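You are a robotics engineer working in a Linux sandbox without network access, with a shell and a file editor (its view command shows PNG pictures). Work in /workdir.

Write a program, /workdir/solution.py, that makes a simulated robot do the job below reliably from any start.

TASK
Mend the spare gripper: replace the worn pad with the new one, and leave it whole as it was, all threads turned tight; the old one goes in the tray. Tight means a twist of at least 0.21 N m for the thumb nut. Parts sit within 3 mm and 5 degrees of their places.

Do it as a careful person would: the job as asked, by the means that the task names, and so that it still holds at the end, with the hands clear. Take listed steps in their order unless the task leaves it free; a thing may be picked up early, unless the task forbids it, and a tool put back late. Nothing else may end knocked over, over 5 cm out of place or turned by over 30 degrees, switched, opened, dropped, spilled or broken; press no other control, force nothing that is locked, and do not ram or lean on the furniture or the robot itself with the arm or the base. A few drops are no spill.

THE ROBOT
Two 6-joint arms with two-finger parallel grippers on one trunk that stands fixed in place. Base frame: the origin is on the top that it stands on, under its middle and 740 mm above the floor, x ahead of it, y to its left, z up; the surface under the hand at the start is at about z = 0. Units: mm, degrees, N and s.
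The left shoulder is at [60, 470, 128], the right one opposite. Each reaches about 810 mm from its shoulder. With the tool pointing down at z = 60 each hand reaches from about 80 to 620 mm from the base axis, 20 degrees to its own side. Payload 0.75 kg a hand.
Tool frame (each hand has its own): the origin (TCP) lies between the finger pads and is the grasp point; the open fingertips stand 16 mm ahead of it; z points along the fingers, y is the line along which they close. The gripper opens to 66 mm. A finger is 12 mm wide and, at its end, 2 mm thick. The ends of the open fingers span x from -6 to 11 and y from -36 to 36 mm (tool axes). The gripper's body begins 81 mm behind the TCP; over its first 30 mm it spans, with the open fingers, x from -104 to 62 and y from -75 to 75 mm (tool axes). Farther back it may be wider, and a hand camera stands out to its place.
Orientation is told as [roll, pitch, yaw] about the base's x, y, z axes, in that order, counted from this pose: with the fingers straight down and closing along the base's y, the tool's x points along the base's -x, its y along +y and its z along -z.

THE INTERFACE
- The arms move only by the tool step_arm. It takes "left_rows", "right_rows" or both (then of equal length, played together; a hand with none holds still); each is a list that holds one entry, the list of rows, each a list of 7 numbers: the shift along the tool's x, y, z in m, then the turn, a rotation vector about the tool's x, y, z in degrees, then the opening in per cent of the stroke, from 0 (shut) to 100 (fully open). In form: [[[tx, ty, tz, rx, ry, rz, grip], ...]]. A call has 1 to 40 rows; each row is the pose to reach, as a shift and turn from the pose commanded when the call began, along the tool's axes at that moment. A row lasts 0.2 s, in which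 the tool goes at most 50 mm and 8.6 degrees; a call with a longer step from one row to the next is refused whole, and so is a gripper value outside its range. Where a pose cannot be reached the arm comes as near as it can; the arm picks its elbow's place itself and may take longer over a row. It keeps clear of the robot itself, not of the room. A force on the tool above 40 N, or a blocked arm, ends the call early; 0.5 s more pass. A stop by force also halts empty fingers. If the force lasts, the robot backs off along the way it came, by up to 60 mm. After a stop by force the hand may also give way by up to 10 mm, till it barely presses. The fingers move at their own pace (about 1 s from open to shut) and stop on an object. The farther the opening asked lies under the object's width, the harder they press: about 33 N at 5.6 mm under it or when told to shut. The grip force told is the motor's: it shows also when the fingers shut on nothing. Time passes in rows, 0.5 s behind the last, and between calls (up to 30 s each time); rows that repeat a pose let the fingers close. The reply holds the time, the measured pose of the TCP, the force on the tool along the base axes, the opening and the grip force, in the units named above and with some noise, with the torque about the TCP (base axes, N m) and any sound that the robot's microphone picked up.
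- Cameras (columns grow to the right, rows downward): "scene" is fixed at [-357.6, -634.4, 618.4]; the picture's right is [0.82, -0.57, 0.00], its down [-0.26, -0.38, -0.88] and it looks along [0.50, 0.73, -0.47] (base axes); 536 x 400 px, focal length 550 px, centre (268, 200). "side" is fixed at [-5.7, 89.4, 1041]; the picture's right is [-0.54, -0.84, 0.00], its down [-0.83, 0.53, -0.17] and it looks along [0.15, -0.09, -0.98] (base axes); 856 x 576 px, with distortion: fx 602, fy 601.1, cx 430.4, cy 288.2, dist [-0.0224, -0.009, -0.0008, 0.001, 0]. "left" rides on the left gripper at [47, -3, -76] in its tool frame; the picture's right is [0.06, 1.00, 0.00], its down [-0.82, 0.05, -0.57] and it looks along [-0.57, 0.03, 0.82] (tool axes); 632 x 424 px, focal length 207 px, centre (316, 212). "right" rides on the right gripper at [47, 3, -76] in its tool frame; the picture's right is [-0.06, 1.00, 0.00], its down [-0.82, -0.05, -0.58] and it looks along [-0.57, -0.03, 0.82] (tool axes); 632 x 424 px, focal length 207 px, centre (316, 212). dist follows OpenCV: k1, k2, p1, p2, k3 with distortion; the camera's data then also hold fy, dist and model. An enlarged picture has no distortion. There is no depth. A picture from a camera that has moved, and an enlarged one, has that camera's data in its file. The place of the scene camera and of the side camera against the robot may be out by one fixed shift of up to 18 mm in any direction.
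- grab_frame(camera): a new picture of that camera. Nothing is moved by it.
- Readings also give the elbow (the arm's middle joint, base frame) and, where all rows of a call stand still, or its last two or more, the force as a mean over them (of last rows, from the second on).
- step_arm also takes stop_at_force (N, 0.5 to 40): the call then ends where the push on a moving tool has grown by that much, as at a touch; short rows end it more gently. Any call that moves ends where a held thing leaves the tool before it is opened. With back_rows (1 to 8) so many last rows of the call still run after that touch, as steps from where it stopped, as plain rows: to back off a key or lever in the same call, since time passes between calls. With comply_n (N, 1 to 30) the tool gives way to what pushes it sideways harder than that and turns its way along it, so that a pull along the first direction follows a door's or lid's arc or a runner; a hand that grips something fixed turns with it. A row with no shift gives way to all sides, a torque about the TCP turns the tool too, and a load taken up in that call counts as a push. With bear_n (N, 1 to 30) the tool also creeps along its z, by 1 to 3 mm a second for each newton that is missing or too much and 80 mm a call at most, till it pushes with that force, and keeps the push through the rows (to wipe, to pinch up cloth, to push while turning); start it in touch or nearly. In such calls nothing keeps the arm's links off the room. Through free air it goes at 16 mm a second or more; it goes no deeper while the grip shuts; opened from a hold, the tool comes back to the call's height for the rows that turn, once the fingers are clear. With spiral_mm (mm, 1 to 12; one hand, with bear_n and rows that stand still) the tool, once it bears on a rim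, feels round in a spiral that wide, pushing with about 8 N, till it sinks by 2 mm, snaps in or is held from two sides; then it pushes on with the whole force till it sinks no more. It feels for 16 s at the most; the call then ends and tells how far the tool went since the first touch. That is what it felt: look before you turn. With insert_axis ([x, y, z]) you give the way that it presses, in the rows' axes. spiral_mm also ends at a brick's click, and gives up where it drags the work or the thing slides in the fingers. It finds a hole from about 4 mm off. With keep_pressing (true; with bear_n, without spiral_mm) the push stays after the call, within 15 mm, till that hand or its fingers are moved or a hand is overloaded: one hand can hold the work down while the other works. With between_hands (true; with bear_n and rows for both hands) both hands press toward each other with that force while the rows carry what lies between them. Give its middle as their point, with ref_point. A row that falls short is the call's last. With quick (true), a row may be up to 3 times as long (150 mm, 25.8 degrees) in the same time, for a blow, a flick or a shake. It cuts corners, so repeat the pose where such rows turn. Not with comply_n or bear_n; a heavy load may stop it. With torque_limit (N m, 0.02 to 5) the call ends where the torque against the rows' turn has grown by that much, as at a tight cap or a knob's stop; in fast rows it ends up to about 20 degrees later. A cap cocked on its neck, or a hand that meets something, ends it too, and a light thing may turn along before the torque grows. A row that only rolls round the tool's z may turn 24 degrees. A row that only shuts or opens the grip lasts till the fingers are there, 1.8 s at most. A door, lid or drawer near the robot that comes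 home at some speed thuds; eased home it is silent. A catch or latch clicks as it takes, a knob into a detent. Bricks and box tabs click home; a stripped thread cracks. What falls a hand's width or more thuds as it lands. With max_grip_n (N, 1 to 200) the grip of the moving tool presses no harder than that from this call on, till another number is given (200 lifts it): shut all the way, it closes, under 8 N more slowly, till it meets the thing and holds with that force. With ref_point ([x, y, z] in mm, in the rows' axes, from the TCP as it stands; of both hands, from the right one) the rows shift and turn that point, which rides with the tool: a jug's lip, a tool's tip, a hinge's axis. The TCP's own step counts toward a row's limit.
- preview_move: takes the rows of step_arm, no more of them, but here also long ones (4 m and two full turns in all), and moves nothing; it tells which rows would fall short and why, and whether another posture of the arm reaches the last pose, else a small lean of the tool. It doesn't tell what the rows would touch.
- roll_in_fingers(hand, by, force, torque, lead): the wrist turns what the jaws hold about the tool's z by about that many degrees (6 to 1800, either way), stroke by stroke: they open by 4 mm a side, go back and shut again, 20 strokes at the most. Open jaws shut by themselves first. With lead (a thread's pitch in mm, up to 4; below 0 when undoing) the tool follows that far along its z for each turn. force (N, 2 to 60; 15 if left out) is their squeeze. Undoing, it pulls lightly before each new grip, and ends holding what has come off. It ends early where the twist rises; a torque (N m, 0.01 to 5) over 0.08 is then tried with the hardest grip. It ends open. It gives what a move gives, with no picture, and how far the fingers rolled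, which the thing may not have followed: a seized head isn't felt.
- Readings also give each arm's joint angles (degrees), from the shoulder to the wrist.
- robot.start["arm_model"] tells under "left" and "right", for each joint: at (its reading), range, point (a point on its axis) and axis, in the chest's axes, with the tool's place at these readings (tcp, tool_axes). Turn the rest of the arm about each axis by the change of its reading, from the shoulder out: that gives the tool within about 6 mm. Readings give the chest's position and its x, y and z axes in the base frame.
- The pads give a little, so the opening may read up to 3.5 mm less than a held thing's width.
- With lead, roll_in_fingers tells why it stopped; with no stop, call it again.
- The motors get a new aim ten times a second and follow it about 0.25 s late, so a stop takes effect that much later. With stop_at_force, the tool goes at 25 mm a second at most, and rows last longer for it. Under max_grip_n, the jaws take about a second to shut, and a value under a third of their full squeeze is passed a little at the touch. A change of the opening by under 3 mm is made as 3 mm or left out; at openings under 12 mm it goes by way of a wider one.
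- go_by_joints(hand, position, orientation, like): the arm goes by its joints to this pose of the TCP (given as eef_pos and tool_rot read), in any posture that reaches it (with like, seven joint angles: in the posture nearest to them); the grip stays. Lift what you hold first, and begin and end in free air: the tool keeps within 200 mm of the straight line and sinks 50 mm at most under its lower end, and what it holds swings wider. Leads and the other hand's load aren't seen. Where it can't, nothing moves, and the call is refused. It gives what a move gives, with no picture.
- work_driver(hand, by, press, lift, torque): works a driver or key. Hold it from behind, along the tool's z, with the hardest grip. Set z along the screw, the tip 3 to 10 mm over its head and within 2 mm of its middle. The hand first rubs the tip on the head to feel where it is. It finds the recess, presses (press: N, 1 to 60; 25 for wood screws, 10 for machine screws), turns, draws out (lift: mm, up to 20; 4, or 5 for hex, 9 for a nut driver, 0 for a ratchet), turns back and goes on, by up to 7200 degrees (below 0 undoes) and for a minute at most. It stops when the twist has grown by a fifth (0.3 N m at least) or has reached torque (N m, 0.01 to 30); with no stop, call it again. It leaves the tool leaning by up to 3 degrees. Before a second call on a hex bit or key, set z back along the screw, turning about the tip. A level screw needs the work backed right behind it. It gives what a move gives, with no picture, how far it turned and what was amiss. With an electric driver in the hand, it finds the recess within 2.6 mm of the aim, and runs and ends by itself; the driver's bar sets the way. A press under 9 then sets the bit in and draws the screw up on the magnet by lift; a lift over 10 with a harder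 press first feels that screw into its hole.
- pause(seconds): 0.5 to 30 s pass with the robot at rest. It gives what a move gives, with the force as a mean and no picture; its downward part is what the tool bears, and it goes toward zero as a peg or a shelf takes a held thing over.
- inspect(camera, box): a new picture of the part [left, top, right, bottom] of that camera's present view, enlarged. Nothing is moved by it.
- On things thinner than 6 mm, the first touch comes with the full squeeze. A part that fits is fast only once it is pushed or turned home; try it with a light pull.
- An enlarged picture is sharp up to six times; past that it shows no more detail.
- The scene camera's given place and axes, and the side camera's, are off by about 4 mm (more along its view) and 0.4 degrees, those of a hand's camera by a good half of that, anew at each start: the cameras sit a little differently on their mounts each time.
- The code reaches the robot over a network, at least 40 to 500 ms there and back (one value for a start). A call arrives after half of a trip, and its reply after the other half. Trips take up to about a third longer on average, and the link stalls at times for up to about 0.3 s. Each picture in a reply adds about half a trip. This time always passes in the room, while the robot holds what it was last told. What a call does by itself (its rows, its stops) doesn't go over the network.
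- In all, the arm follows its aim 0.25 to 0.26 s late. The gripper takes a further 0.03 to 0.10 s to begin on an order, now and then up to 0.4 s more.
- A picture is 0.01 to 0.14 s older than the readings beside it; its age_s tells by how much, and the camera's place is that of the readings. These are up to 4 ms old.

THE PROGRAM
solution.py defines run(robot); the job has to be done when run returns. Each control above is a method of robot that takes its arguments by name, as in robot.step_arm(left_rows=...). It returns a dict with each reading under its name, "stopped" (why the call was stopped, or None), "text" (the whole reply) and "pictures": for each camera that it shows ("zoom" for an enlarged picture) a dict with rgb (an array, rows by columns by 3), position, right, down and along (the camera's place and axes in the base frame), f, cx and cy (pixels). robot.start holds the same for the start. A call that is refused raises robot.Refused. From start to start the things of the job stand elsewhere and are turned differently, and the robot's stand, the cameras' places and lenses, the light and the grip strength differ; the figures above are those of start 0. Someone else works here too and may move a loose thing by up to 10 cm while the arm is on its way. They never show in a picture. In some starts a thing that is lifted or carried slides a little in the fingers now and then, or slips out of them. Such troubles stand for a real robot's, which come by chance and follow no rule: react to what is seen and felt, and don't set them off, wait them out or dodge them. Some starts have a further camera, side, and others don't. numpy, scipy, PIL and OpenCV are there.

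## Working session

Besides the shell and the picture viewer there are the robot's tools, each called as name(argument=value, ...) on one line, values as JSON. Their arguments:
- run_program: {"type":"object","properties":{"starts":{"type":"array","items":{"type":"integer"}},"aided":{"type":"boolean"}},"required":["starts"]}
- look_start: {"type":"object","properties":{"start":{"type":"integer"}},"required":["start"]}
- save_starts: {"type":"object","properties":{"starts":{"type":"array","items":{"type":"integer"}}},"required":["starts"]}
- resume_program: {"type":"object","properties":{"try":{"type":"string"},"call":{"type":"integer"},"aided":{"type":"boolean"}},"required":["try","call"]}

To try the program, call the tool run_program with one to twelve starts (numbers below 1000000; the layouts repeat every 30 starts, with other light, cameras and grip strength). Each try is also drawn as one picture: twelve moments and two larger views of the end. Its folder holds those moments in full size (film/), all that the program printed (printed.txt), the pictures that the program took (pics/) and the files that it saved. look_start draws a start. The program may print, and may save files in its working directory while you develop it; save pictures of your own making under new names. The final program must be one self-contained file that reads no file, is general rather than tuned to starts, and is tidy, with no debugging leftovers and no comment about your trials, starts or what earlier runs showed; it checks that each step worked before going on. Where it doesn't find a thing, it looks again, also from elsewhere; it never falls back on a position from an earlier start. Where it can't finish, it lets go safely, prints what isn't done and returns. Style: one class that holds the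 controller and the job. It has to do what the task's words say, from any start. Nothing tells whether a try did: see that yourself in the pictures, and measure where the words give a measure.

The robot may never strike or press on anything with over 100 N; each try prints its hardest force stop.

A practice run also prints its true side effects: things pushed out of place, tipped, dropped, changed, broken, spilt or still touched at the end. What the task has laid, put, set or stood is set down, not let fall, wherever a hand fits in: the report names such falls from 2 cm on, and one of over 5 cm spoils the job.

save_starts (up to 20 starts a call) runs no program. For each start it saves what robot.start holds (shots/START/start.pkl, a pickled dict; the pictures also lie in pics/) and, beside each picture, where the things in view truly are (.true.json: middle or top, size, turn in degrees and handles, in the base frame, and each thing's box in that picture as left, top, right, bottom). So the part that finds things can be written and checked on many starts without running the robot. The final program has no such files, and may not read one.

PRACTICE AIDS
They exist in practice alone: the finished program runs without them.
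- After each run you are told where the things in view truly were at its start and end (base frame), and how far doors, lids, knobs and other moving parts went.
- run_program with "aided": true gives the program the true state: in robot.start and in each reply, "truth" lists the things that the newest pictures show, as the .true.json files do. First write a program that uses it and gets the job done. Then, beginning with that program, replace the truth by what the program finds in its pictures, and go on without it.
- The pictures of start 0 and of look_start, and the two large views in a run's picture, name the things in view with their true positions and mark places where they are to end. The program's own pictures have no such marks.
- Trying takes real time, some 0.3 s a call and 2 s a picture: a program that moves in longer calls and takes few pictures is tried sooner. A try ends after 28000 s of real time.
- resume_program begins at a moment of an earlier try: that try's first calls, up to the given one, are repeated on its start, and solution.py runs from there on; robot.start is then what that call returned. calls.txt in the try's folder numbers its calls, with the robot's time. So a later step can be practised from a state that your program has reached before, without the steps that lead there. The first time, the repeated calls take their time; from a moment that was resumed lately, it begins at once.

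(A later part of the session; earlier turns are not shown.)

```bash
cd /workdir && ls && wc -l src/*.py dev/*.py && cat build.sh res.sh && cat src/a_geom.py src/b_vis.py
```

```text
__pycache__
build.sh
dev
gam.py
mont.py
pics
res.sh
runs
shots
solution.py
src
start0
summ.py
   232 src/a_geom.py
   206 src/b_vis.py
   220 src/c_arm.py
   201 src/d_see.py
   161 src/e_plan.py
   365 src/f_job.py
    35 dev/ba.py
    51 dev/base0.py
    16 dev/e1.py
    39 dev/e2.py
    22 dev/e3.py
    22 dev/e4.py
     8 dev/full.py
    39 dev/g1.py
    12 dev/g2.py
    14 dev/g3.py
    15 dev/g4.py
    14 dev/g5.py
    19 dev/g6.py
    27 dev/lay.py
  1385 dev/lib.py
    18 dev/m1.py
    19 dev/m2.py
    31 dev/m3.py
    30 dev/m4.py
    16 dev/m5.py
    34 dev/m6.py
    27 dev/m7.py
    17 dev/m8.py
    28 dev/m9.py
    22 dev/meas.py
    17 dev/n1.py
    24 dev/n2.py
    18 dev/n3.py
    26 dev/p1.py
     6 dev/plot.py
    17 dev/pre.py
    19 dev/rec.py
    19 dev/t1.py
    20 dev/t2.py
    32 dev/t3.py
    38 dev/t4.py
    16 dev/t5.py
    19 dev/t6.py
    11 dev/t7.py
    17 dev/t8.py
    18 dev/t9.py
   165 dev/vis0.py
    98 dev/wrap.py
  3925 total
#!/bin/bash
# usage: build.sh dev/test.py
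cd /workdir
cat src/a_geom.py src/b_vis.py src/[c-y]_*.py > dev/lib.py
if [ -n "$1" ]; then cat dev/lib.py dev/wrap.py "$@" > solution.py; else cat dev/lib.py src/z_run.py > solution.py; fi
python -m py_compile solution.py && wc -l solution.py
#!/bin/bash
# usage: res.sh run checkpoint-glob test.py  -> builds with CP set, prints call number
f=$(ls /workdir/runs/$1/cp_$2*.pkl | tail -1); echo "CP = '$f'" > /tmp/cp.py; shift; shift; /workdir/build.sh /tmp/cp.py "$@"; echo $f
"""Mend the spare gripper: swap its worn pad for the new one.

Lengths are in mm and angles in degrees; a pose is a 4 x 4 matrix in the base frame.
The arms' readings are off by millimetres and degrees, so every part is located by fitting
its known shape to a hand camera's picture, and the hand moves relative to what it has seen.
"""
import itertools

import cv2
import numpy as np
from scipy.ndimage import gaussian_filter1d, map_coordinates
from scipy.optimize import least_squares
from scipy.spatial import ConvexHull
from scipy.spatial.transform import Rotation


# ---------------------------------------------------------------- poses

def pose(position=(0, 0, 0), turn=(0, 0, 0)):
    """The pose at a position, turned by a rotation vector or matrix."""
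    T = np.eye(4)
    T[:3, :3] = turn if np.ndim(turn) == 2 else cv2.Rodrigues(np.radians(np.asarray(turn, float)))[0]
    T[:3, 3] = position
    return T


def level(position, yaw=0.0):
    return pose(position, (0, 0, yaw))


def inv(T):
    return pose(-T[:3, :3].T @ T[:3, 3], T[:3, :3].T)


def apply(T, points):
    return np.asarray(points, float) @ T[:3, :3].T + T[:3, 3]


def rotvec(R):
    return Rotation.from_matrix(R[:3, :3]).as_rotvec(degrees=True)


def gap(A, B):
    """The shift and turn that lead from pose B to pose A."""
    return np.r_[A[:3, 3] - B[:3, 3], rotvec(A[:3, :3] @ B[:3, :3].T)]


def twist(v, centre):
    """The small motion v (shift, turn) about a centre."""
    return pose(centre + v[:3], v[3:]) @ pose(-centre)


def yaw_of(T):
    return np.degrees(np.arctan2(-T[0, 1], T[1, 1]))


def tilt_of(T):
    return np.degrees(np.arccos(np.clip(T[2, 2], -1, 1)))


def raised(T, height):
    return pose((0, 0, height)) @ T


def at_height(T, z):
    return raised(T, z - T[2, 3])


DOWN = pose(turn=(0, 180, 0))


def downward(position, yaw):
    """The tool pose with the fingers straight down."""
    return level(position, yaw) @ DOWN


# ---------------------------------------------------------------- shapes

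PAINTS = {"blue": (19, 45, 80), "brass": (100, 72, 25), "orange": (165, 80, 20), "brown": (72, 54, 40),
          "red": (130, 30, 27), "table": (118, 103, 84), "steel": (120, 112, 106), "dark": (46, 42, 40),
          "black": (28, 25, 23), "finger": (30, 26, 22), "unknown": (0, 0, 0)}
PAINT = {name: i for i, name in enumerate(PAINTS)}
NO_POINTS = np.zeros((0, 3))


def hull(points, paint, edges=(), radius=0.0):
    """A convex solid; edges are the (start, end) pairs along which its outline is looked for."""
    points = np.asarray(points, float)
    samples, ways = [NO_POINTS], [NO_POINTS]
    for a, b in np.asarray(edges, float):
        length = np.linalg.norm(b - a)
        n = int(np.clip(length / 1.3, 1, 50))
        samples.append(a + np.outer((np.arange(n) + 0.5) / n, b - a))
        ways.append(np.tile((b - a) / length, (n, 1)))
    return {"planes": np.unique(ConvexHull(points).equations.round(6), axis=0), "paint": PAINT[paint],
            "corners": points, "samples": np.vstack(samples), "ways": np.vstack(ways), "radius": radius}


def box(xs, ys, zs, paint, radius=0.0, traced=True):
    """A box whose edges are rounded by a radius."""
    core = np.sort([xs, ys, zs], axis=1) + np.array([radius, -radius])
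    corners = np.array([(x, y, z) for x in core[0] for y in core[1] for z in core[2]])
    edges = [(corners[i], corners[i | bit]) for i in range(8) for bit in (1, 2, 4) if not i & bit]
    if radius:
        outward = np.sign(corners - corners.mean(axis=0))[:, None] * np.vstack([np.eye(3), (1 - np.eye(3)) / 2 ** 0.5])
        corners = (corners[:, None] + radius * outward).reshape(-1, 3)
    return hull(corners, paint, edges if traced else (), radius)


def cylinder(x, y, radius, zs, paint, traced=True):
    angles = np.linspace(0, 2 * np.pi, 48 if radius > 6 else 16, endpoint=False)
    rims = [np.c_[x + radius * np.cos(angles), y + radius * np.sin(angles), z + 0 * angles] for z in zs]
    edges = [(rim[i - 1], rim[i]) for rim in rims for i in range(len(rim))]
    return hull(np.vstack(rims), paint, edges if traced else ())


def moved(solids, T):
    back = inv(T)
    return [dict(s, planes=s["planes"] @ back, corners=apply(T, s["corners"]), samples=apply(T, s["samples"]),
                 ways=s["ways"] @ T[:3, :3].T) for s in solids]


def pad_shape(paint):
    """A pad with its T-shaped tenon towards -y."""
    return [box((-20, 20), (-10, 10), (0, 52), paint, 2.0), box((-7, 7), (-16, -10), (0, 24), paint),
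            box((-13, 13), (-23, -16), (0, 24.5), paint, 0.5)]


# A part's origin is on its underside. "seat" is its place in the spare gripper's frame, whose origin is on the table
# under the stud of the worn jaw, with y towards the other jaw. "entry" above the seat, its "nose" meets the jaw.
# It is gripped at "grip" with the tool at one of "yaws" and the fingertips "bite" beyond that (tool axes).
# "rests" are the turns in which it can lie on the table; "area" bounds its silhouette (mm^2).
PAD = {"size": (40, 20, 52), "middle": (0, -2, 25), "area": (450, 3800),
       "seat": (0, 50, 62), "entry": 26, "nose": (0, -19, 0), "grip": (0, 0, 37), "bite": (0, 0, 5),
       "yaws": (90, -90, 0, 180),
       "rests": [(0, 0, 0), (-90, 0, 0), (90, 0, 0), (115, 0, 0), (0, 90, 0), (0, -90, 0), (180, 0, 0)]}
PARTS = {
    "worn pad": dict(PAD, shape=pad_shape("brown"), colour="brown"),
    "new pad": dict(PAD, shape=pad_shape("orange"), colour="orange"),
    "keeper": {"shape": [box((-18, 18), (-26, 38), (0, 10), "blue")], "colour": "blue",
               "size": (36, 64, 10), "middle": (0, 6, 5), "area": (400, 3500),
               "seat": (0, 0, 88), "entry": 20, "nose": (0, 0, 0), "grip": (0, 6, 5), "bite": (0, 0, 1.5),
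               "yaws": (90, -90), "rests": [(0, 0, 0)]},
    "nut": {"shape": [cylinder(0, 0, 14.7, (6.6, 17.5), "brass"), cylinder(0, 0, 8.5, (0, 6.6), "brass", False)],
            "colour": "brass", "size": (30, 30, 18), "middle": (0, 0, 12), "area": (300, 1300),
            "seat": (0, 0, 98), "entry": 10, "nose": (0, 0, 0), "grip": (0, 0, 12), "bite": (2.8, 0, 4),
            "yaws": range(-180, 180, 30), "rests": [(0, 0, 0), (43, 0, 0), (90, 0, 0), (180, 0, 0)]},
    "tray": {"shape": [box((-65, 65), (-55, 55), (0, 30), "red", 5.0)], "colour": "red",
             "middle": (0, 0, 15), "area": (4000, 24000), "rests": [(0, 0, 0)]},
}
KEEPER_HOLES = [cylinder(0, 0, 4.5, (0, 10), "unknown", False), cylinder(0, -17, 3.5, (0, 10), "unknown", False)]
SPAN = 196
OTHER_JAW = level((0, SPAN, 0), 180)
JAW = [box((-20, 20), (-26, 26.3), (56, 88), "steel", 0.5), box((-17.5, 17.5), (26, 60), (56, 62), "steel", traced=False),
       *(box((side * inner, side * 20), ys, (62, 88), "steel") for side in (-1, 1)
         for inner, ys in ((13.3, (26.3, 35)), (7.3, (35, 40)))),
       cylinder(0, 0, 3.9, (88, 108), "steel", False), cylinder(0, -17, 3, (88, 95), "steel", False)]
BODY = [box((-50, 50), (-52, SPAN + 52), (0, 9), "black"), box((-35.5, 35.5), (-30, SPAN + 30), (9, 56), "dark", 3.0),
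        box((22, 33.5), (-28, SPAN + 28), (56, 58), "steel"), box((-22, -33.5), (-28, SPAN + 28), (56, 58), "steel")]
TABLE = [box((-1500, 1500), (-1500, 1500), (-20, 0), "table", traced=False)]
LOW_THINGS = box((-1500, 1500), (-1500, 1500), (-20, 45), "unknown", traced=False)
ROBOT = ([cylinder(0, 0, 52, (0, 65), "unknown", False), cylinder(0, 0, 38, (0, 130), "unknown", False),
          cylinder(-5, 0, 28, (0, 400), "unknown", False)]
         + [cylinder(60, y, r, (0, z), "unknown", False) for y in (-470, 470) for r, z in ((112, 30), (80, 170))])
LEAFLET = [hull([(x, y, z) for y in (-212, 212) for x, z in ((0, 0), (134, 266), (195, 0))], "unknown")]

PITCH, THREAD = 1.25, 8.0         # the nut's rise for a turn, and in all
JAW_MIDDLE = np.array([0, 30, 90.0])
GROUND_SHAPE = (70, 121)
GROUND = np.array([(x, y, 0.0) for x in range(-40, 660, 10) for y in range(-600, 610, 10)])

STROKE = 66.0
TIP = np.array([3.1, 0, 16])      # the middle of the fingertips' edge in the tool frame


def seated(names):
    return [s for name in names for s in moved(PARTS[name]["shape"], pose(PARTS[name]["seat"]))]


def rig_shape(names):
    """The spare gripper with the named parts on its worn jaw."""
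    return BODY + JAW + seated(names) + moved(JAW + seated(("nut", "keeper", "new pad")), OTHER_JAW)


def resting(name, turn, spot=(0, 0, 0), yaw=0.0):
    """The pose of a part that lies on a spot in one of its rests."""
    part, T = PARTS[name], level((0, 0, 0), yaw) @ pose(turn=turn)
    lowest = min(apply(T, s["corners"])[:, 2].min() for s in part["shape"])
    return pose(np.subtract(spot, (*apply(T, part["middle"])[:2], lowest))) @ T


def grasp(name, yaw=90, tilt=0):
    """A tool pose for gripping a part, in the part's frame."""
    return level(PARTS[name]["grip"], yaw) @ pose(turn=(0, 180 + tilt, 0)) @ pose(PARTS[name]["bite"] - TIP)


def finger_gap(name, hold):
    """How wide a part is between the fingers in a grasp."""
    return PARTS[name]["size"][np.abs(hold[:3, 1]).argmax()]


def finger_shape(opening):
    """What the fingers hide from their camera, in the tool frame."""
    blade = [(10, -0.5, 17), (-3, -0.5, 17), (10, 2.8, 17), (-3, 2.8, 17), (21, 3.5, -25), (21, 22, -25),
             (-33, 7, -54), (-33, 35, -54), (20, 7, -54), (20, 35, -54)]
    knuckle = [(x, y, z) for x in (-27, 30) for y in (7.5, 34) for z in (-47, -70)]
    return [hull((np.array(points) + (0, opening / 2, 0)) * (1, side, 1), "finger")
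            for side in (-1, 1) for points in (blade, knuckle)]


def fingertip_shape(opening):
    """The exact ends of the fingers, in the tool frame."""
    corners = np.array([(8.3, 0, 16), (-1.75, 0, 16.1), (8.3, 1.62, 16), (-1.75, 1.62, 16.1),
                        (11.3, 9.2, 0), (-7.2, 1.5, 0), (11.3, 1.5, 0), (-7.2, 9.2, 0)]) + (0, opening / 2, 0)
    return [hull(tip, "finger", tip[[[0, 1], [2, 4], [1, 5]]]) for tip in (corners, corners * (1, -1, 1))]


def hand_points(opening):
    """Points on the side of the gripper that faces the work, in the tool frame."""
    def grid(xs, ys, z):
        return [(x, y, z) for x in np.linspace(*xs, 9) for y in np.linspace(*ys, 7)]
    finger = [(x, side * (opening / 2 + y), z) for side in (-1, 1) for z, xs, ys in (
        (16, (-2, 8.5), (0, 2)), (8, (-5, 10), (1, 6)), (0, (-8, 12), (2, 9)), (-16, (-15, 17), (4, 16)),
        (-32, (-22, 21), (6, 23)), (-50, (-30, 28), (8, 32))) for x in xs for y in ys]
    return np.array(finger + grid((-45, 40), (-76, 76), -78) + grid((-105, -45), (-36, 36), -80)
                    + grid((40, 68), (-24, 24), -66), float)


def clearance(points, solids):
    """A lower bound of the distance between points and solids; below zero where they overlap."""
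    return min((points @ s["planes"][:, :3].T + s["planes"][:, 3]).max(axis=1).min() for s in solids)


# ---------------------------------------------------------------- pictures
# A view is a picture with its camera's f, cx, cy and pose, and with "mask": what stands in front of the lens.

SHADE = np.eye(3, dtype=np.float32) - 0.2     # weighs a change of hue above one of brightness
PAINT_TONES = np.log(np.array(list(PAINTS.values())) + 10.0) @ SHADE


def camera_pose(picture):
    axes = np.column_stack([picture["right"], picture["down"], picture["along"]])
    return pose(picture["position"], Rotation.from_matrix(axes).as_matrix())


def project(view, points):
    seen = apply(inv(view["pose"]), points)
    return seen[..., :2] / np.maximum(seen[..., 2:], 1.0) * view["f"] + (view["cx"], view["cy"])


def rays(view, pixels):
    """The lines of sight through pixels, scaled to a depth of 1."""
    flat = (np.asarray(pixels, float) - (view["cx"], view["cy"])) / view["f"]
    return np.concatenate([flat, np.ones_like(flat[..., :1])], axis=-1) @ view["pose"][:3, :3].T


def at_level(view, pixel, z):
    """Where the line of sight through a pixel comes down to the height z."""
    eye, way = view["pose"][:3, 3], rays(view, pixel)
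    return eye + way * (z - eye[2]) / min(way[2], -1e-3)


def cast(view, pixels, solids):
    """Depth, paint and index of the first solid behind each pixel."""
    eye, ways = view["pose"][:3, 3], rays(view, pixels)
    depth, paint, index = np.full(len(ways), np.inf), np.full(len(ways), PAINT["unknown"]), np.full(len(ways), -1)
    for i, solid in enumerate(solids):
        normals = solid["planes"][:, :3]
        slope = ways @ normals.T
        reach = -(normals @ eye + solid["planes"][:, 3]) / np.where(slope == 0, 1e-12, slope)
        near = np.where(slope < 0, reach, -np.inf).max(axis=1)
        hit = (near < np.where(slope >= 0, reach, np.inf).min(axis=1)) & (near > 0) & (near < depth)
        depth[hit], paint[hit], index[hit] = near[hit], solid["paint"], i
    return depth, paint, index


def colour_mask(view, colour):
    tone = np.log(cv2.GaussianBlur(view["rgb"].astype(np.float32), (0, 0), 0.8) + 10)
    warm, yellow, bright = tone[..., 0] - tone[..., 1], tone[..., 1] - tone[..., 2], tone.mean(axis=2)
    beige = (abs(warm - 0.11) < 0.12) & (yellow > 0.11) & (yellow < 0.32) & (bright > 4.15)
    if beige.mean() > 0.08:     # the table tells the camera's colour cast and exposure
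        warm, yellow, bright = (a - np.median(a[beige]) + b for a, b in ((warm, 0.11), (yellow, 0.19), (bright, 4.75)))
    return {"blue": (warm < -0.22) & (yellow < -0.17),
            "brass": (warm > 0.08) & (warm < 0.44) & (yellow > 0.42) & (yellow > 1.7 * warm),
            "orange": (warm > 0.45) & (yellow > 0.5),
            "red": (warm > 0.5) & (yellow < 0.36),
            "brown": (warm > 0.19) & (warm < 0.5) & (yellow > 0.14) & (yellow < 0.42) & (bright < 4.45),
            "table": (abs(warm - 0.11) < 0.08) & (yellow > 0.12) & (yellow < 0.31) & (bright > 3.9),
            "white": (abs(warm - 0.04) < 0.1) & (abs(yellow + 0.01) < 0.1) & (bright > 4.45)}[colour]


def patches(view, mask, z, least, most):
    """The patches of a mask that measure least to most mm^2 if they are at height z, as (place, mask)."""
    mask = cv2.morphologyEx(mask.astype(np.uint8), cv2.MORPH_CLOSE, np.ones((3, 3), np.uint8))
    count, labels, stats, middles = cv2.connectedComponentsWithStats(mask)
    found = []
    for i in np.flatnonzero(stats[1:, cv2.CC_STAT_AREA] > 25) + 1:
        place = at_level(view, middles[i] + 0.5, z)
        seen = apply(inv(view["pose"]), place)
        area = stats[i, cv2.CC_STAT_AREA] * seen[2] ** 3 / np.linalg.norm(seen) / view["f"] ** 2
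        if least < area < most and np.abs(place[:2]).max() < 700:
            found.append((place, labels == i))
    return found


def on_ground(view, mask, points):
    """Which points fall on a mask of the picture, clear of the fingers."""
    pixels = np.floor(project(view, points)).astype(int)
    inside = (pixels >= 0).all(axis=1) & (pixels < mask.shape[::-1]).all(axis=1)
    pixels[~inside] = 0
    mask = mask & ~silhouette(view, view["mask"])
    return inside & (apply(inv(view["pose"]), points)[:, 2] > 1) & mask[pixels[:, 1], pixels[:, 0]]


def outline(view, solids, others):
    """The visible outline points of solids: place, normal in the picture, and the step in tone across them."""
    eye, points, ways, owner = view["pose"][:3, 3], [], [], []
    for i, solid in enumerate(solids):
        P, D = solid["samples"], solid["ways"]
        if solid["radius"] and len(P):
            out = np.cross(D, P - eye)
            out *= np.sign(((P - solid["corners"].mean(axis=0)) * out).sum(axis=1, keepdims=True))
            P = P + solid["radius"] * out / (np.linalg.norm(out, axis=1, keepdims=True) + 1e-9)
        points.append(P)
        ways.append(D)
        owner.append(np.full(len(P), i))
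    points, ways, owner = np.vstack(points), np.vstack(ways), np.concatenate(owner)
    depth, pixels = apply(inv(view["pose"]), points)[:, 2], project(view, points)
    along = project(view, points + ways) - pixels
    length = np.linalg.norm(along, axis=1)
    keep = ((depth > 20) & (length * depth / view["f"] > 0.25) & (pixels > 4).all(axis=1)
            & (pixels < np.subtract(view["rgb"].shape[1::-1], 5)).all(axis=1))
    points, owner, depth, pixels = points[keep], owner[keep], depth[keep], pixels[keep]
    normals = along[keep][:, ::-1] * (-1, 1) / length[keep, None]
    aside = normals * (0.7 * view["f"] / depth)[:, None]
    (d0, paint0, own0), (d1, paint1, own1) = (cast(view, pixels + s * aside, solids + others + view["mask"])
                                              for s in (-1, 1))
    keep = (((own0 == owner) ^ (own1 == owner)) & (paint0 != paint1) & (np.maximum(paint0, paint1) < PAINT["unknown"])
            & (np.where(own0 == owner, d1, d0) > depth - 2.5))
    return points[keep], normals[keep], (PAINT_TONES[paint1] - PAINT_TONES[paint0])[keep]


def find_edges(view, pixels, normals, steps, reach):
    """How far along its normal each expected step in tone shows in the picture, and how clearly (0 to 1)."""
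    offsets = np.arange(-reach - 3, reach + 3.1, 0.5)
    line = pixels[:, None] + normals[:, None] * offsets[:, None] - 0.5
    rgb = view["rgb"].astype(np.float32) + 10
    profile = np.mean([cv2.remap(rgb, (line + w * normals[:, None, ::-1] * (1, -1)).astype(np.float32), None,
                                 cv2.INTER_LINEAR, borderMode=cv2.BORDER_REPLICATE) for w in (-1.2, 0, 1.2)], axis=0)
    weights = (steps / (steps ** 2).sum(axis=1, keepdims=True)) @ SHADE
    rise = 2 * gaussian_filter1d((np.log(profile) * weights[:, None]).sum(axis=2), 2.0, axis=1, order=1)
    score = np.minimum(rise, 0.25) * np.exp(-0.5 * (offsets / (0.9 * reach)) ** 2) + 0.01 * rise
    rows, best = np.arange(len(pixels)), score[:, 6:-6].argmax(axis=1) + 6
    # The logarithm pulls an edge to its dark side, so the place is taken from the plain values.
    weights = weights / profile[rows, best]
    slope = gaussian_filter1d((profile * weights[:, None]).sum(axis=2), 2.0, axis=1, order=1)
    strength = rise[rows, best]
    for _ in range(5):
        best = best + np.sign(slope[rows, best + 1] - slope[rows, best - 1]).astype(int) * (
            np.maximum(slope[rows, best + 1], slope[rows, best - 1]) > slope[rows, best])
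    a, b, c = (slope[rows, best + k] for k in (-1, 0, 1))
    clear = (strength > 0.03) & (b >= a) & (b >= c)
    fine = 0.25 * (a - c) / np.where(clear, a - 2 * b + c - 1e-9, -np.inf)
    return offsets[best] + fine, clear * np.minimum(strength / 0.12, 1)


def fit(views, solids, guess, others, spread, centre, reach):
    """Fit a shape's pose to its outline in views; returns the pose and the share of the outline that was found.

    The guess is trusted to within spread (shifts and turns about centre, in the shape's axes),
    and edges are first looked for reach mm to either side.
    """
    v, centre, spread, share = np.zeros(6), np.asarray(centre, float), np.asarray(spread, float), 0.0
    for shrink in (1, 0.7, 0.45, 0.28, 0.16, 0.1, 0):
        T, seen = guess @ twist(v, centre), []
        for view in views:
            points, normals, steps = outline(view, moved(solids, T), others)
            if len(points):
                scale = view["f"] / apply(inv(view["pose"]) @ T, centre)[2]
                pixels, wide = project(view, points), float(np.clip(np.round(reach * shrink * scale), 3, 80))
                offsets, clear = find_edges(view, pixels, normals, steps, wide)
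                seen.append((view, apply(inv(T), points), normals, (pixels * normals).sum(axis=1) + offsets, clear,
                             np.full(len(points), wide), np.full(len(points), max(1.5, 0.5 * scale))))
        if sum(len(s[1]) for s in seen) < 20:
            return guess, 0.0
        clear, wide, close = (np.concatenate([s[k] for s in seen]) for k in (4, 5, 6))

        def misses(w):
            at = guess @ twist(w, centre)
            return np.concatenate([(project(s[0], apply(at, s[1])) * s[2]).sum(axis=1) - s[3] for s in seen])

        for k in range(5):
            miss = misses(v)
            J = np.stack([(misses(v + 1e-3 * e) - miss) / 1e-3 for e in np.eye(6)], axis=1)
            soft = np.maximum(wide / 2.5 * 0.75 ** k, 0.6 * close)
            weight = clear / (1 + (miss / soft) ** 2) ** 2 / (3 * soft) ** 2
            v = v - np.linalg.solve(J.T @ (J * weight[:, None]) + np.diag(spread ** -2.0),
                                    J.T @ (weight * miss) + v / spread ** 2)
        share = float(np.mean((clear > 0) & (np.abs(misses(v)) < close)))
    return guess @ twist(v, centre), share


def silhouette(view, solids):
    mask = np.zeros(view["rgb"].shape[:2], np.uint8)
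    for solid in solids:
        if apply(inv(view["pose"]), solid["corners"])[:, 2].max() < 1:
            continue
        pixels = np.clip(project(view, solid["corners"]) - 0.5, -40000, 40000)
        cv2.fillConvexPoly(mask, cv2.convexHull(np.round(pixels * 8).astype(np.int32)), 1, shift=3)
    return mask > 0


def overlap(a, b):
    return (a & b).sum() / max((a | b).sum(), 1)


def match_patch(view, part, patch, turns, hiding):
    """The poses, best first, in which a part's silhouette covers a patch of the picture; one for each turn."""
    free = ~silhouette(view, view["mask"] + hiding) | patch
    left, top, width, height = cv2.boundingRect(patch.astype(np.uint8))
    rim = max(width, height) // 2 + 5
    window = np.s_[max(top - rim, 0):top + height + rim, max(left - rim, 0):left + width + rim]
    view = dict(view, rgb=view["rgb"][window], cx=view["cx"] - window[1].start, cy=view["cy"] - window[0].start)
    free, patch, matches = free[window], patch[window], []

    def middle(mask, z):
        moments = cv2.moments(mask.astype(np.uint8))
        return at_level(view, np.array([moments["m10"], moments["m01"]]) / moments["m00"] + 0.5, z)

    for T in turns:
        place = apply(T, part["middle"])
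        goal = middle(patch, place[2])
        for _ in range(3):
            T = pose(goal - place) @ T
            shown = silhouette(view, [dict(corners=apply(T, s["corners"])) for s in part["shape"]]) & free
            place = middle(shown, place[2]) if shown.any() else goal
        matches.append((overlap(shown, patch), T))
    return sorted(matches, key=lambda match: -match[0])
```

```bash
cd /workdir && cat src/c_arm.py
```

```text
# ---------------------------------------------------------------- the controller and the job

HANDS = ("left", "right")
JOINTS = [0, 1, 3, 4, 5, 6]
FRICTION = np.array([0.3, 0.5, 0.45, 0.1, 0.12, 0.35])    # about how far each joint stops short of its aim
ZERO_SPREAD = np.array([1.0, 1.5, 1.5, 2.5, 2.5, 2.5])    # about how far each joint's reading is off
SWEEP = 300                                               # the wrist's turn in one stroke
TWIST = 0.38                                              # N m as read, well over the 0.21 that count as tight
STANDOFF = 48                                             # from how far the hand looks before it grips
OUTLOOKS = {hand: [downward((x, side * y, z), side * yaw) for x, y, z, yaw in (
    (220, 340, 330, 0), (300, 180, 340, 0), (150, 190, 350, 0), (230, 130, 320, 0), (60, 260, 350, 0),
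    (220, 130, 300, -90), (330, 330, 340, -90))] for hand, side in zip(HANDS, (1, -1))}


class Trouble(Exception):
    """A step did not work."""


class Mender:
    def __init__(self, robot):
        self.robot, self.now = robot, dict(robot.start)
        self.chest = pose(self.now["chest position"], Rotation.from_matrix(self.now["chest axes"]).as_matrix().T)
        self.model = self.now["arm_model"]
        self.zero = {hand: np.zeros(6) for hand in HANDS}
        self.lead = {hand: np.array([-FRICTION, FRICTION]) for hand in HANDS}
        self.aim = {hand: self.angles(hand) for hand in HANDS}
        self.opening = {hand: STROKE for hand in HANDS}
        self.lens = self.now["pictures"]
        self.mount = {hand: inv(self.reading(hand)) @ camera_pose(self.lens[hand]) for hand in HANDS}
        self.gauged, self.sightings = set(), []
        self.rig, self.leaflet, self.free = None, [], None
        self.on_rig, self.loose, self.held = ["worn pad", "keeper", "nut"], {}, {}
        self.rise, self.binned, self.tight = 0.0, False, False

    def call(self, control, **arguments):
        reply = getattr(self.robot, control)(**arguments)
        self.now.update(reply)
        return reply

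    # ------------------------------------------------------------ kinematics

    def forward(self, hand, angles):
        """The tool's pose at joint angles, and its shift and turn for a degree of each joint."""
        model, T, hinges = self.model[hand], self.chest, []
        for j, angle in zip(JOINTS, angles):
            axis, point = np.divide(model["axis"][j], np.linalg.norm(model["axis"][j])), np.array(model["point"][j])
            hinges.append((T[:3, :3] @ axis, apply(T, point)))
            T = T @ twist(np.r_[0, 0, 0, axis * (angle - model["at"][j])], point)
        T = T @ pose(model["tcp"], Rotation.from_matrix(model["tool_axes"]).as_matrix().T)
        axes, points = np.array(hinges).transpose(1, 0, 2)
        return T, np.hstack([np.radians(np.cross(axes, T[:3, 3] - points)), axes]).T

    def solve(self, hand, goal, angles):
        """The joint angles near the given ones that put the tool at a pose, or None."""
        for _ in range(25):
            T, J = self.forward(hand, angles)
            miss = gap(goal, T)
            if np.abs(miss).max() < 2e-3:
                return angles
            step = np.linalg.lstsq(J, miss, rcond=None)[0]
            angles = angles + step / max(1, np.abs(step).max() / 25)
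        return None

    def in_range(self, hand, angles, margin=2.0):
        if angles is None:
            return False
        low, high = np.array(self.model[hand]["range"])[JOINTS].T
        read = angles - self.zero[hand]
        return bool(((read > low + margin) & (read < high - margin)).all())

    def reading(self, hand):
        turn = Rotation.from_euler("xyz", self.now[hand + "_tool_rot"], degrees=True).as_matrix()
        return pose(self.now[hand + "_eef_pos"], turn) @ DOWN

    def angles(self, hand):
        """The joint angles as read, to more digits than the reply gives."""
        rough = np.array(self.now[hand + "_joint angles"])[JOINTS]
        fine = self.solve(hand, self.reading(hand), rough)
        return rough if fine is None else fine

    def tool(self, hand):
        """The true pose of the tool."""
        return self.forward(hand, self.angles(hand) + self.zero[hand])[0]

    def path(self, hand, angles, goal, pace):
        """True joint angles along the straight way to a pose, at most pace mm apart; None if it is out of reach."""
        start = self.forward(hand, angles)[0]
        turn = goal[:3, :3] @ start[:3, :3].T
        yaw = np.degrees(np.arctan2(turn[1, 0] - turn[0, 1], turn[0, 0] + turn[1, 1]))
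        shift, lean = goal[:3, 3] - start[:3, 3], rotvec(level((0, 0, 0), -yaw)[:3, :3] @ turn)
        for yaw in (yaw, yaw - np.copysign(360, yaw)):
            count = int(1.5 * max(np.linalg.norm(shift) / pace, np.linalg.norm([*lean, yaw]) / 7.5)) + 1
            path = [angles]
            for t in np.arange(1, count + 1) / count:
                t = t * t * (3 - 2 * t)
                T = level(start[:3, 3] + t * shift, t * yaw) @ pose(turn=t * lean) @ pose(turn=start[:3, :3])
                path.append(self.solve(hand, T, path[-1]))
                if not self.in_range(hand, path[-1], 0.5):
                    break
            else:
        return None

    # ------------------------------------------------------------ moving

    def play(self, hand, aims, **options):
        """Send joint aims as rows; returns why the call was stopped, or None."""
        aims = list(aims)
        while aims:
            back, rows = inv(self.forward(hand, self.aim[hand])[0]), []
            while aims and len(rows) < 40 and not (rows and np.linalg.norm(rows[-1][3:6]) > 150):
                self.aim[hand] = aims.pop(0)
                step = back @ self.forward(hand, self.aim[hand])[0]
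                rows.append([*step[:3, 3] / 1000, *rotvec(step), 100 * self.opening[hand] / STROKE])
            stopped = self.send(hand, rows, **options)
            if stopped:
                return stopped
        return None

    def send(self, hand, rows, **options):
        stopped = self.call("step_arm", **{hand + "_rows": [np.array(rows, float).tolist()]}, **options)["stopped"]
        if stopped:
            self.take_up(hand)
        if hand in self.held and not self.opening[hand] and not self.holding(hand):
            raise Trouble(f"the {self.held[hand][0]} has slipped out of the fingers")
        return stopped

    def holding(self, hand):
        name, in_hand = self.held[hand]
        return self.now[hand + "_opening"] > min(finger_gap(name, inv(in_hand)) - 6, 15)

    def take_up(self, hand):
        """Go on from where the robot's own routine or stop has left the arm."""
        self.aim[hand] = self.angles(hand)
        self.lead[hand] -= self.lead[hand].mean(axis=0)

    def follow(self, hand, path, **options):
        """Run through true joint angles, aiming beyond them by what each joint's friction takes."""
        back, ahead = self.lead[hand]
        ways = np.clip(np.diff(path, axis=0) * (len(path) - 1) / 0.05, -1, 1)
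        for k in np.flatnonzero(~ways.any(axis=1)):
            ways[k] = ways[max(k - 1, 0)]
        aims = list(path[1:] - self.zero[hand] + (ahead + back) / 2 + ways * (ahead - back) / 2)
        return self.play(hand, aims + aims[-1:], **options), ways[-1]

    def run_free(self, hand, path):
        """Follow a path through free air, and learn from where the joints come to rest."""
        stopped, way = self.follow(hand, path)
        if stopped:
            raise Trouble(f"the {hand} arm was stopped: {stopped}")
        short = np.clip(path[-1] - self.zero[hand] - self.angles(hand), -0.5, 0.5)
        self.lead[hand] += short * abs(way) * (0.4 + 0.2 * np.array([-way, way]))

    def way_to(self, hand, goal, pace):
        path = self.path(hand, self.angles(hand) + self.zero[hand], goal, pace)
        if path is None:
            raise Trouble(f"the {hand} hand cannot reach {goal[:3, 3].round()}")
        return path

    def move(self, hand, goal, pace=40.0):
        self.run_free(hand, self.way_to(hand, goal, pace))

    def settle(self, hand, goal, point=TIP, side=0.6, height=1.2, lean=0.9):
        """Bring a point of the tool close to its goal; the wrist, which sticks least, does the fine part."""
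        for _ in range(8):
            angles = self.angles(hand) + self.zero[hand]
            T, J = self.forward(hand, angles)
            J[:3] += np.radians(np.cross(J[3:].T, T[:3, :3] @ point)).T
            miss = gap(goal @ pose(point), T @ pose(point))
            if np.hypot(*miss[:2]) < side and abs(miss[2]) < height and np.abs(miss[3:]).max() < lean:
                return
            step = np.r_[0, 0, 0, np.linalg.solve(J[[0, 1, 5], 3:], miss[[0, 1, 5]])]
            rest = miss - J @ step
            if abs(rest[2]) > height or np.abs(rest[3:]).max() > 0.9 * lean:
                step = np.linalg.solve(J, miss)
                step[:3] *= abs(step[:3]) > 0.12
                step[3:] = np.linalg.solve(J[[0, 1, 5], 3:], (miss - J[:, :3] @ step[:3])[[0, 1, 5]])
            step[3:] *= abs(step[3:]) > (0.18 * side, 0.18 * side, 0.4 * lean)
            # A joint cannot make a very small step, so the wrist first goes a little the other way.
            run_up = np.r_[0, 0, 0, -np.sign(step[3:]) * np.maximum(0.6 - abs(step[3:]), 0)] * (abs(step) < 0.35)
            self.run_free(hand, angles + np.array([0 * step, run_up, run_up, step] if run_up.any() else [0 * step, step]))

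    def bearing(self, hand):
        """The upward force on the tool."""
        return self.now[hand + "_wrist_force"][2]

    def sink(self, hand, floor, force):
        """Let the shoulder alone lower the tool, which keeps it on its line, to a height or until it bears a force."""
        angles = self.angles(hand)
        drop = -1 / self.forward(hand, angles + self.zero[hand])[1][2, 1]
        aim = angles + self.lead[hand].mean(axis=0)
        aim[1] = self.aim[hand][1] + np.clip((aim[1] - self.aim[hand][1]) * np.sign(drop), 0, None) * np.sign(drop)
        for _ in range(int(max(self.tool(hand)[2, 3] - floor, 0) / 1.3) + 6):
            if self.tool(hand)[2, 3] < floor or self.bearing(hand) > force:
                break
            aim = aim + 1.3 * drop * np.eye(6)[1]
            if self.play(hand, [aim], stop_at_force=15):
                break

    def lower(self, hand, goal, force):
        """Go straight down to just above a pose, and on until the tool bears a force."""
        if not self.follow(hand, self.way_to(hand, raised(goal, 2), 4), stop_at_force=15)[0]:
            self.sink(hand, goal[2, 3] - 7, force)

    def roll(self, hand, by, step=24, **options):
        """Turn the tool about its own axis, clockwise as seen from above."""
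        count = int(np.ceil(abs(by) / step))
        self.aim[hand] = self.aim[hand] + np.r_[np.zeros(5), by * self.roll_sign(hand)]
        return self.send(hand, [[0, 0, 0, 0, 0, by * k / count, 100 * self.opening[hand] / STROKE]
                                for k in range(1, count + 1)], **options)

    def roll_sign(self, hand):
        return np.sign(np.dot(self.model[hand]["axis"][6], self.model[hand]["tool_axes"][2]))

    def set_fingers(self, hand, opening, **options):
        self.opening[hand] = opening
        self.play(hand, [self.aim[hand]] * 2, **options)
        return self.now[hand + "_opening"]
```

```bash
cd /workdir && cat src/d_see.py
```

```text
    # ------------------------------------------------------------ looking

    def hand_view(self, hand, picture):
        """A hand camera's picture as a view, with the camera at its true pose."""
        fingers = finger_shape(self.now[hand + "_opening"])
        return self.posed(dict(picture, hand=hand, angles=self.angles(hand), fingers=fingers))

    def posed(self, view):
        tool = self.forward(view["hand"], view["angles"] + self.zero[view["hand"]])[0]
        return dict(view, tool=tool, pose=tool @ self.mount[view["hand"]], mask=moved(view["fingers"], tool))

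    def look(self, hand):
        return self.hand_view(hand, self.call("grab_frame", camera=hand)["pictures"][hand])

    def zoom(self, hand, solids, margin=10.0):
        """An enlarged view of solids, with a margin in mm around them."""
        view = dict(self.lens[hand], pose=self.tool(hand) @ self.mount[hand])
        corners = np.vstack([s["corners"] for s in solids])
        pixels, size = project(view, corners), np.array(view["rgb"].shape[1::-1])
        depth = max(apply(inv(view["pose"]), corners)[:, 2].mean(), 50)
        half = size / 2 * np.clip(((np.ptp(pixels, axis=0) + 2 * margin * view["f"] / depth) / size).max(), 1 / 6, 1)
        middle = np.clip((pixels.min(axis=0) + pixels.max(axis=0)) / 2, half, size - half)
        frame = [int(round(edge)) for edge in (*(middle - half), *(middle + half))]
        return self.hand_view(hand, self.call("inspect", camera=hand, box=frame)["pictures"]["zoom"])

    def gauge_camera(self, hand):
        """Find where the camera really sits on the hand, from the open fingertips."""
        tips = fingertip_shape(self.now[hand + "_opening"])
        view = dict(self.zoom(hand, moved(tips, self.tool(hand))), mask=[])
        tool, share = fit([view], tips, view["tool"], TABLE, (3, 3, 3, 0.01, 0.01, 0.01), TIP, 5)
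        if share > 0.85:
            self.mount[hand] = inv(tool) @ view["pose"]
            self.gauged.add(hand)

    def gauge_joints(self, view, rig):
        """Find by how much the joints' readings are off, from this and all earlier sightings of the spare gripper."""
        def unpack(x):
            return dict(zip(HANDS, x[:12].reshape(2, 6))), level((*x[12:14], 0), x[14])

        def misses(x):
            zero, frame = unpack(x)
            seen = [gap(self.forward(hand, angles + zero[hand])[0] @ T @ pose(JAW_MIDDLE), frame @ pose(JAW_MIDDLE))
                    / np.repeat([1, 0.25], 3) / (0.3 + np.linalg.norm(apply(T, JAW_MIDDLE)) / 150)
                    for hand, angles, T in self.sightings]
            return np.concatenate([*seen, x[:6] / ZERO_SPREAD, x[6:12] / ZERO_SPREAD])

        self.sightings.append((view["hand"], view["angles"], inv(view["tool"]) @ rig))
        first = np.r_[self.zero["left"], self.zero["right"], rig[:2, 3], yaw_of(rig)]
        self.zero, self.rig = unpack(least_squares(misses, first, loss="soft_l1", f_scale=2.0).x)

    def find_rig(self, view):
        """The spare gripper's pose in a wide view, told by its two brass nuts and its one orange pad; or None."""
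        nuts = [place for place, _ in patches(view, colour_mask(view, "brass"), 112, *PARTS["nut"]["area"])]
        orange, best = colour_mask(view, "orange"), (0.6, None)
        for worn, sound in itertools.permutations(nuts, 2):
            way = sound - worn
            guess = level((*(worn + sound)[:2] / 2, 0), np.degrees(np.arctan2(-way[0], way[1]))) @ pose((0, -SPAN / 2, 0))
            pads = [silhouette(view, moved(seated(["new pad"]), T)) for T in (guess, guess @ OTHER_JAW)]
            worn_share, sound_share = ((orange & pad).sum() / max(pad.sum(), 1) for pad in pads)
            if abs(np.linalg.norm(way) - SPAN) < 35 and sound_share > worn_share + 0.2:
                rig, share = fit([view], rig_shape(self.on_rig), guess, TABLE, (15, 15, 15, 3, 3, 3), (0, SPAN / 2, 110), 12)
                best = max(best, (share, rig), key=lambda found: found[0])
        return best[1]

    def sight_rig(self, hand, doubt=1.0):
        """The spare gripper's pose as this hand sees it now, with the wide and the close view that show it."""
        shape, others = rig_shape(self.on_rig), TABLE + self.leaflet + self.loose_shapes()
        for doubt in (doubt, 4.0):
            views = [self.with_load(self.look(hand))]
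            rig, share = fit(views, shape, self.rig, others, doubt * np.repeat([4, 1], 3), JAW_MIDDLE, 6 * doubt)
            if share > 0.6:
                views.append(self.with_load(self.zoom(hand, moved(JAW + seated(("nut", "new pad")), rig), 15)))
                rig, share = fit(views, shape, rig, others, np.repeat([2, 0.7], 3), JAW_MIDDLE, 2)
                if share > 0.6:
                    self.review(views[0])
                    return rig, views
        raise Trouble("the spare gripper is not to be seen")

    def with_load(self, view):
        """The view with what the hand holds counted as standing in front of the lens."""
        if view["hand"] not in self.held:
            return view
        name, in_hand = self.held[view["hand"]]
        return dict(view, mask=view["mask"] + moved(PARTS[name]["shape"], view["tool"] @ in_hand))

    def find(self, view, name):
        """The likeliest rough poses of a loose thing from a wide view, best first."""
        part, rig = PARTS[name], moved(rig_shape(self.on_rig), self.rig)
        alike = [s for s in rig if s["paint"] == PAINT[part["colour"]]]
        taken = cv2.dilate(silhouette(view, alike).astype(np.uint8), np.ones((7, 7), np.uint8)) > 0
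        found = []
        for place, patch in patches(view, colour_mask(view, part["colour"]) & ~taken, part["middle"][2], *part["area"]):
            line = np.linspace(view["pose"][:3, 3], place, 30)
            if abs(place[1]) < 560 and clearance(place[None], rig) > 0 and clearance(line, ROBOT + self.leaflet) > 0:
                hiding = [s for s in rig if clearance(line, [s]) < 25]
                for rest in part["rests"]:
                    turns = [resting(name, rest, yaw=yaw) for yaw in range(0, 360, 15)]
                    matches = match_patch(view, part, patch, turns, hiding)
                    opposite = [m for m in matches if "pad" in name and np.linalg.norm(gap(m[1], matches[0][1])[3:]) > 100]
                    found += [(score - 0.04 * any(rest), T) for score, T in matches[:1] + opposite[:1]]
        return [T for score, T in sorted(found, key=lambda match: -match[0]) if score > 0.6][:6]

    def sight(self, hand, name):
        """A loose thing's pose as this hand sees it now, or None."""
        part, others = PARTS[name], TABLE + self.obstacles(name)
        guesses = self.find(self.with_load(self.look(hand)), name)
        if not guesses:
            return None
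        view, best = self.with_load(self.zoom(hand, moved(part["shape"], guesses[0]), 14)), (0.5, None)
        for guess in guesses:
            stand = level(apply(guess, part["middle"]))
            T, share = fit([view], moved(part["shape"], inv(stand) @ guess), stand, others,
                           (6, 6, 4, 0.3, 0.3, 10), (0, 0, 0), 7)
            on_table = np.exp(-((T[2, 3] - stand[2, 3]) / 7) ** 2)
            T = self.right_way(view, name, T @ inv(stand) @ guess)
            best = max(best, (share * on_table * self.covers(view, name, T), T), key=lambda found: found[0])
        return best[1]

    def note(self, name, views):
        """Remember a thing's place from the view that shows it from nearest."""
        found = [(np.linalg.norm(view["pose"][:3, 3] - T[:3, 3]), T) for view in views
                 for T in self.find(view, name)[:1]]
        if found:
            self.loose[name] = min(found, key=lambda sighting: sighting[0])[1]
        return bool(found)

    def review(self, view):
        """Catch up with loose things that a wide view shows to have moved."""
        placed = self.on_rig + [name for name, _ in self.held.values()] + ["worn pad"]
        hidden = silhouette(view, view["mask"] + ROBOT + moved(rig_shape(self.on_rig), self.rig))
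        for name in (name for name in PARTS if name not in placed):
            if name in self.loose:
                shown = silhouette(view, moved(PARTS[name]["shape"], self.loose[name])) & ~hidden
                if shown.sum() < 200 or colour_mask(view, PARTS[name]["colour"])[shown].mean() > 0.3:
                    continue
                del self.loose[name]
            self.note(name, [view])

    def seat_error(self, view, rig, name, rises=(0,)):
        """How far a part on the jaw is shifted and turned from its seat; None if it is not there."""
        part, seat = PARTS[name], rig @ pose(PARTS[name]["seat"])
        others = TABLE + moved(rig_shape([other for other in self.on_rig if other != name]), rig)
        found = []
        for rise in rises:
            T, share = fit([view], part["shape"], raised(seat, rise), others, (0.5, 0.5, 3, 1.5, 1.5, 1.5), (0, 0, 0), 3)
            found.append((share, gap(T, seat)))
        share, error = max(found, key=lambda fitted: fitted[0])
        return error if share > 0.55 else None

    def right_way(self, view, name, T):
        """The pose, or for the keeper the one turned end for end if its holes say so."""
        if name != "keeper":
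            return T
        through = ~colour_mask(view, "blue") & ~silhouette(view, view["mask"])
        return max((T, T @ twist(np.r_[0, 0, 0, 0, 0, 180], np.array(PARTS[name]["middle"]))),
                   key=lambda T: (silhouette(view, moved(KEEPER_HOLES, T)) & through).sum())

    def covers(self, view, name, T):
        """How well a part at a pose accounts for its colour in the picture (0 to 1)."""
        shown = silhouette(view, moved(PARTS[name]["shape"], T))
        near = cv2.dilate(shown.astype(np.uint8), np.ones((41, 41), np.uint8)) > 0
        free = near & ~silhouette(view, view["mask"])
        return overlap(shown & free, colour_mask(view, PARTS[name]["colour"]) & free)

    def sight_held(self, hand):
        """Measure how the part sits in the fingers."""
        name, in_hand = self.held[hand]
        part, pinched = PARTS[name], np.abs(in_hand[1, :3]) > 0.7
        view = self.zoom(hand, moved(part["shape"], self.tool(hand) @ in_hand))
        spread = np.r_[np.where(pinched, 0.6, 3), np.where(pinched, 5, 1.5)]
        for reach in (3, 9):
            T, share = fit([view], part["shape"], view["tool"] @ in_hand, TABLE + self.obstacles(), spread * reach / 3,
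                           apply(inv(in_hand), TIP), reach)
            if share > 0.6:
                self.held[hand] = name, inv(view["tool"]) @ self.right_way(view, name, T)
                return
        raise Trouble(f"the {name} does not sit in the fingers as it should")

    def find_leaflet(self, views):
        """The leaflet's board, from where its white meets the table."""
        white = np.any([on_ground(view, colour_mask(view, "white"), GROUND) for view in views], axis=0)
        white &= (GROUND[:, 0] > self.rig[0, 3] + 55) & (GROUND[:, 0] < 620)
        white = cv2.morphologyEx(white.reshape(GROUND_SHAPE).astype(np.uint8), cv2.MORPH_OPEN, np.ones((2, 2), np.uint8))
        points, best = GROUND[white.ravel() > 0], (12, [])
        for yaw in range(-40, 41, 2) if len(points) else ():
            ahead, aside = apply(level((0, 0, 0), -yaw), points).T[:2]
            foot = np.sort(ahead)[min(3, len(ahead) - 1)]
            edge = aside[ahead < foot + 20]
            edge = max((edge[(edge >= end) & (edge < end + 430)] for end in edge), key=len)
            board = level((0, 0, 0), yaw) @ pose((foot - 8, (edge.min() + edge.max()) / 2, 0))
            best = max(best, (len(edge), moved(LEAFLET, board)), key=lambda found: found[0])
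        return best[1]

    def loose_shapes(self, *but):
        return [s for name, T in self.loose.items() if name not in but for s in moved(PARTS[name]["shape"], T)]

    def obstacles(self, *but):
        """All that stands on the table, except the named parts."""
        on_rig = [name for name in self.on_rig if name not in but]
        return ROBOT + self.leaflet + moved(rig_shape(on_rig), self.rig) + self.loose_shapes(*but)
```

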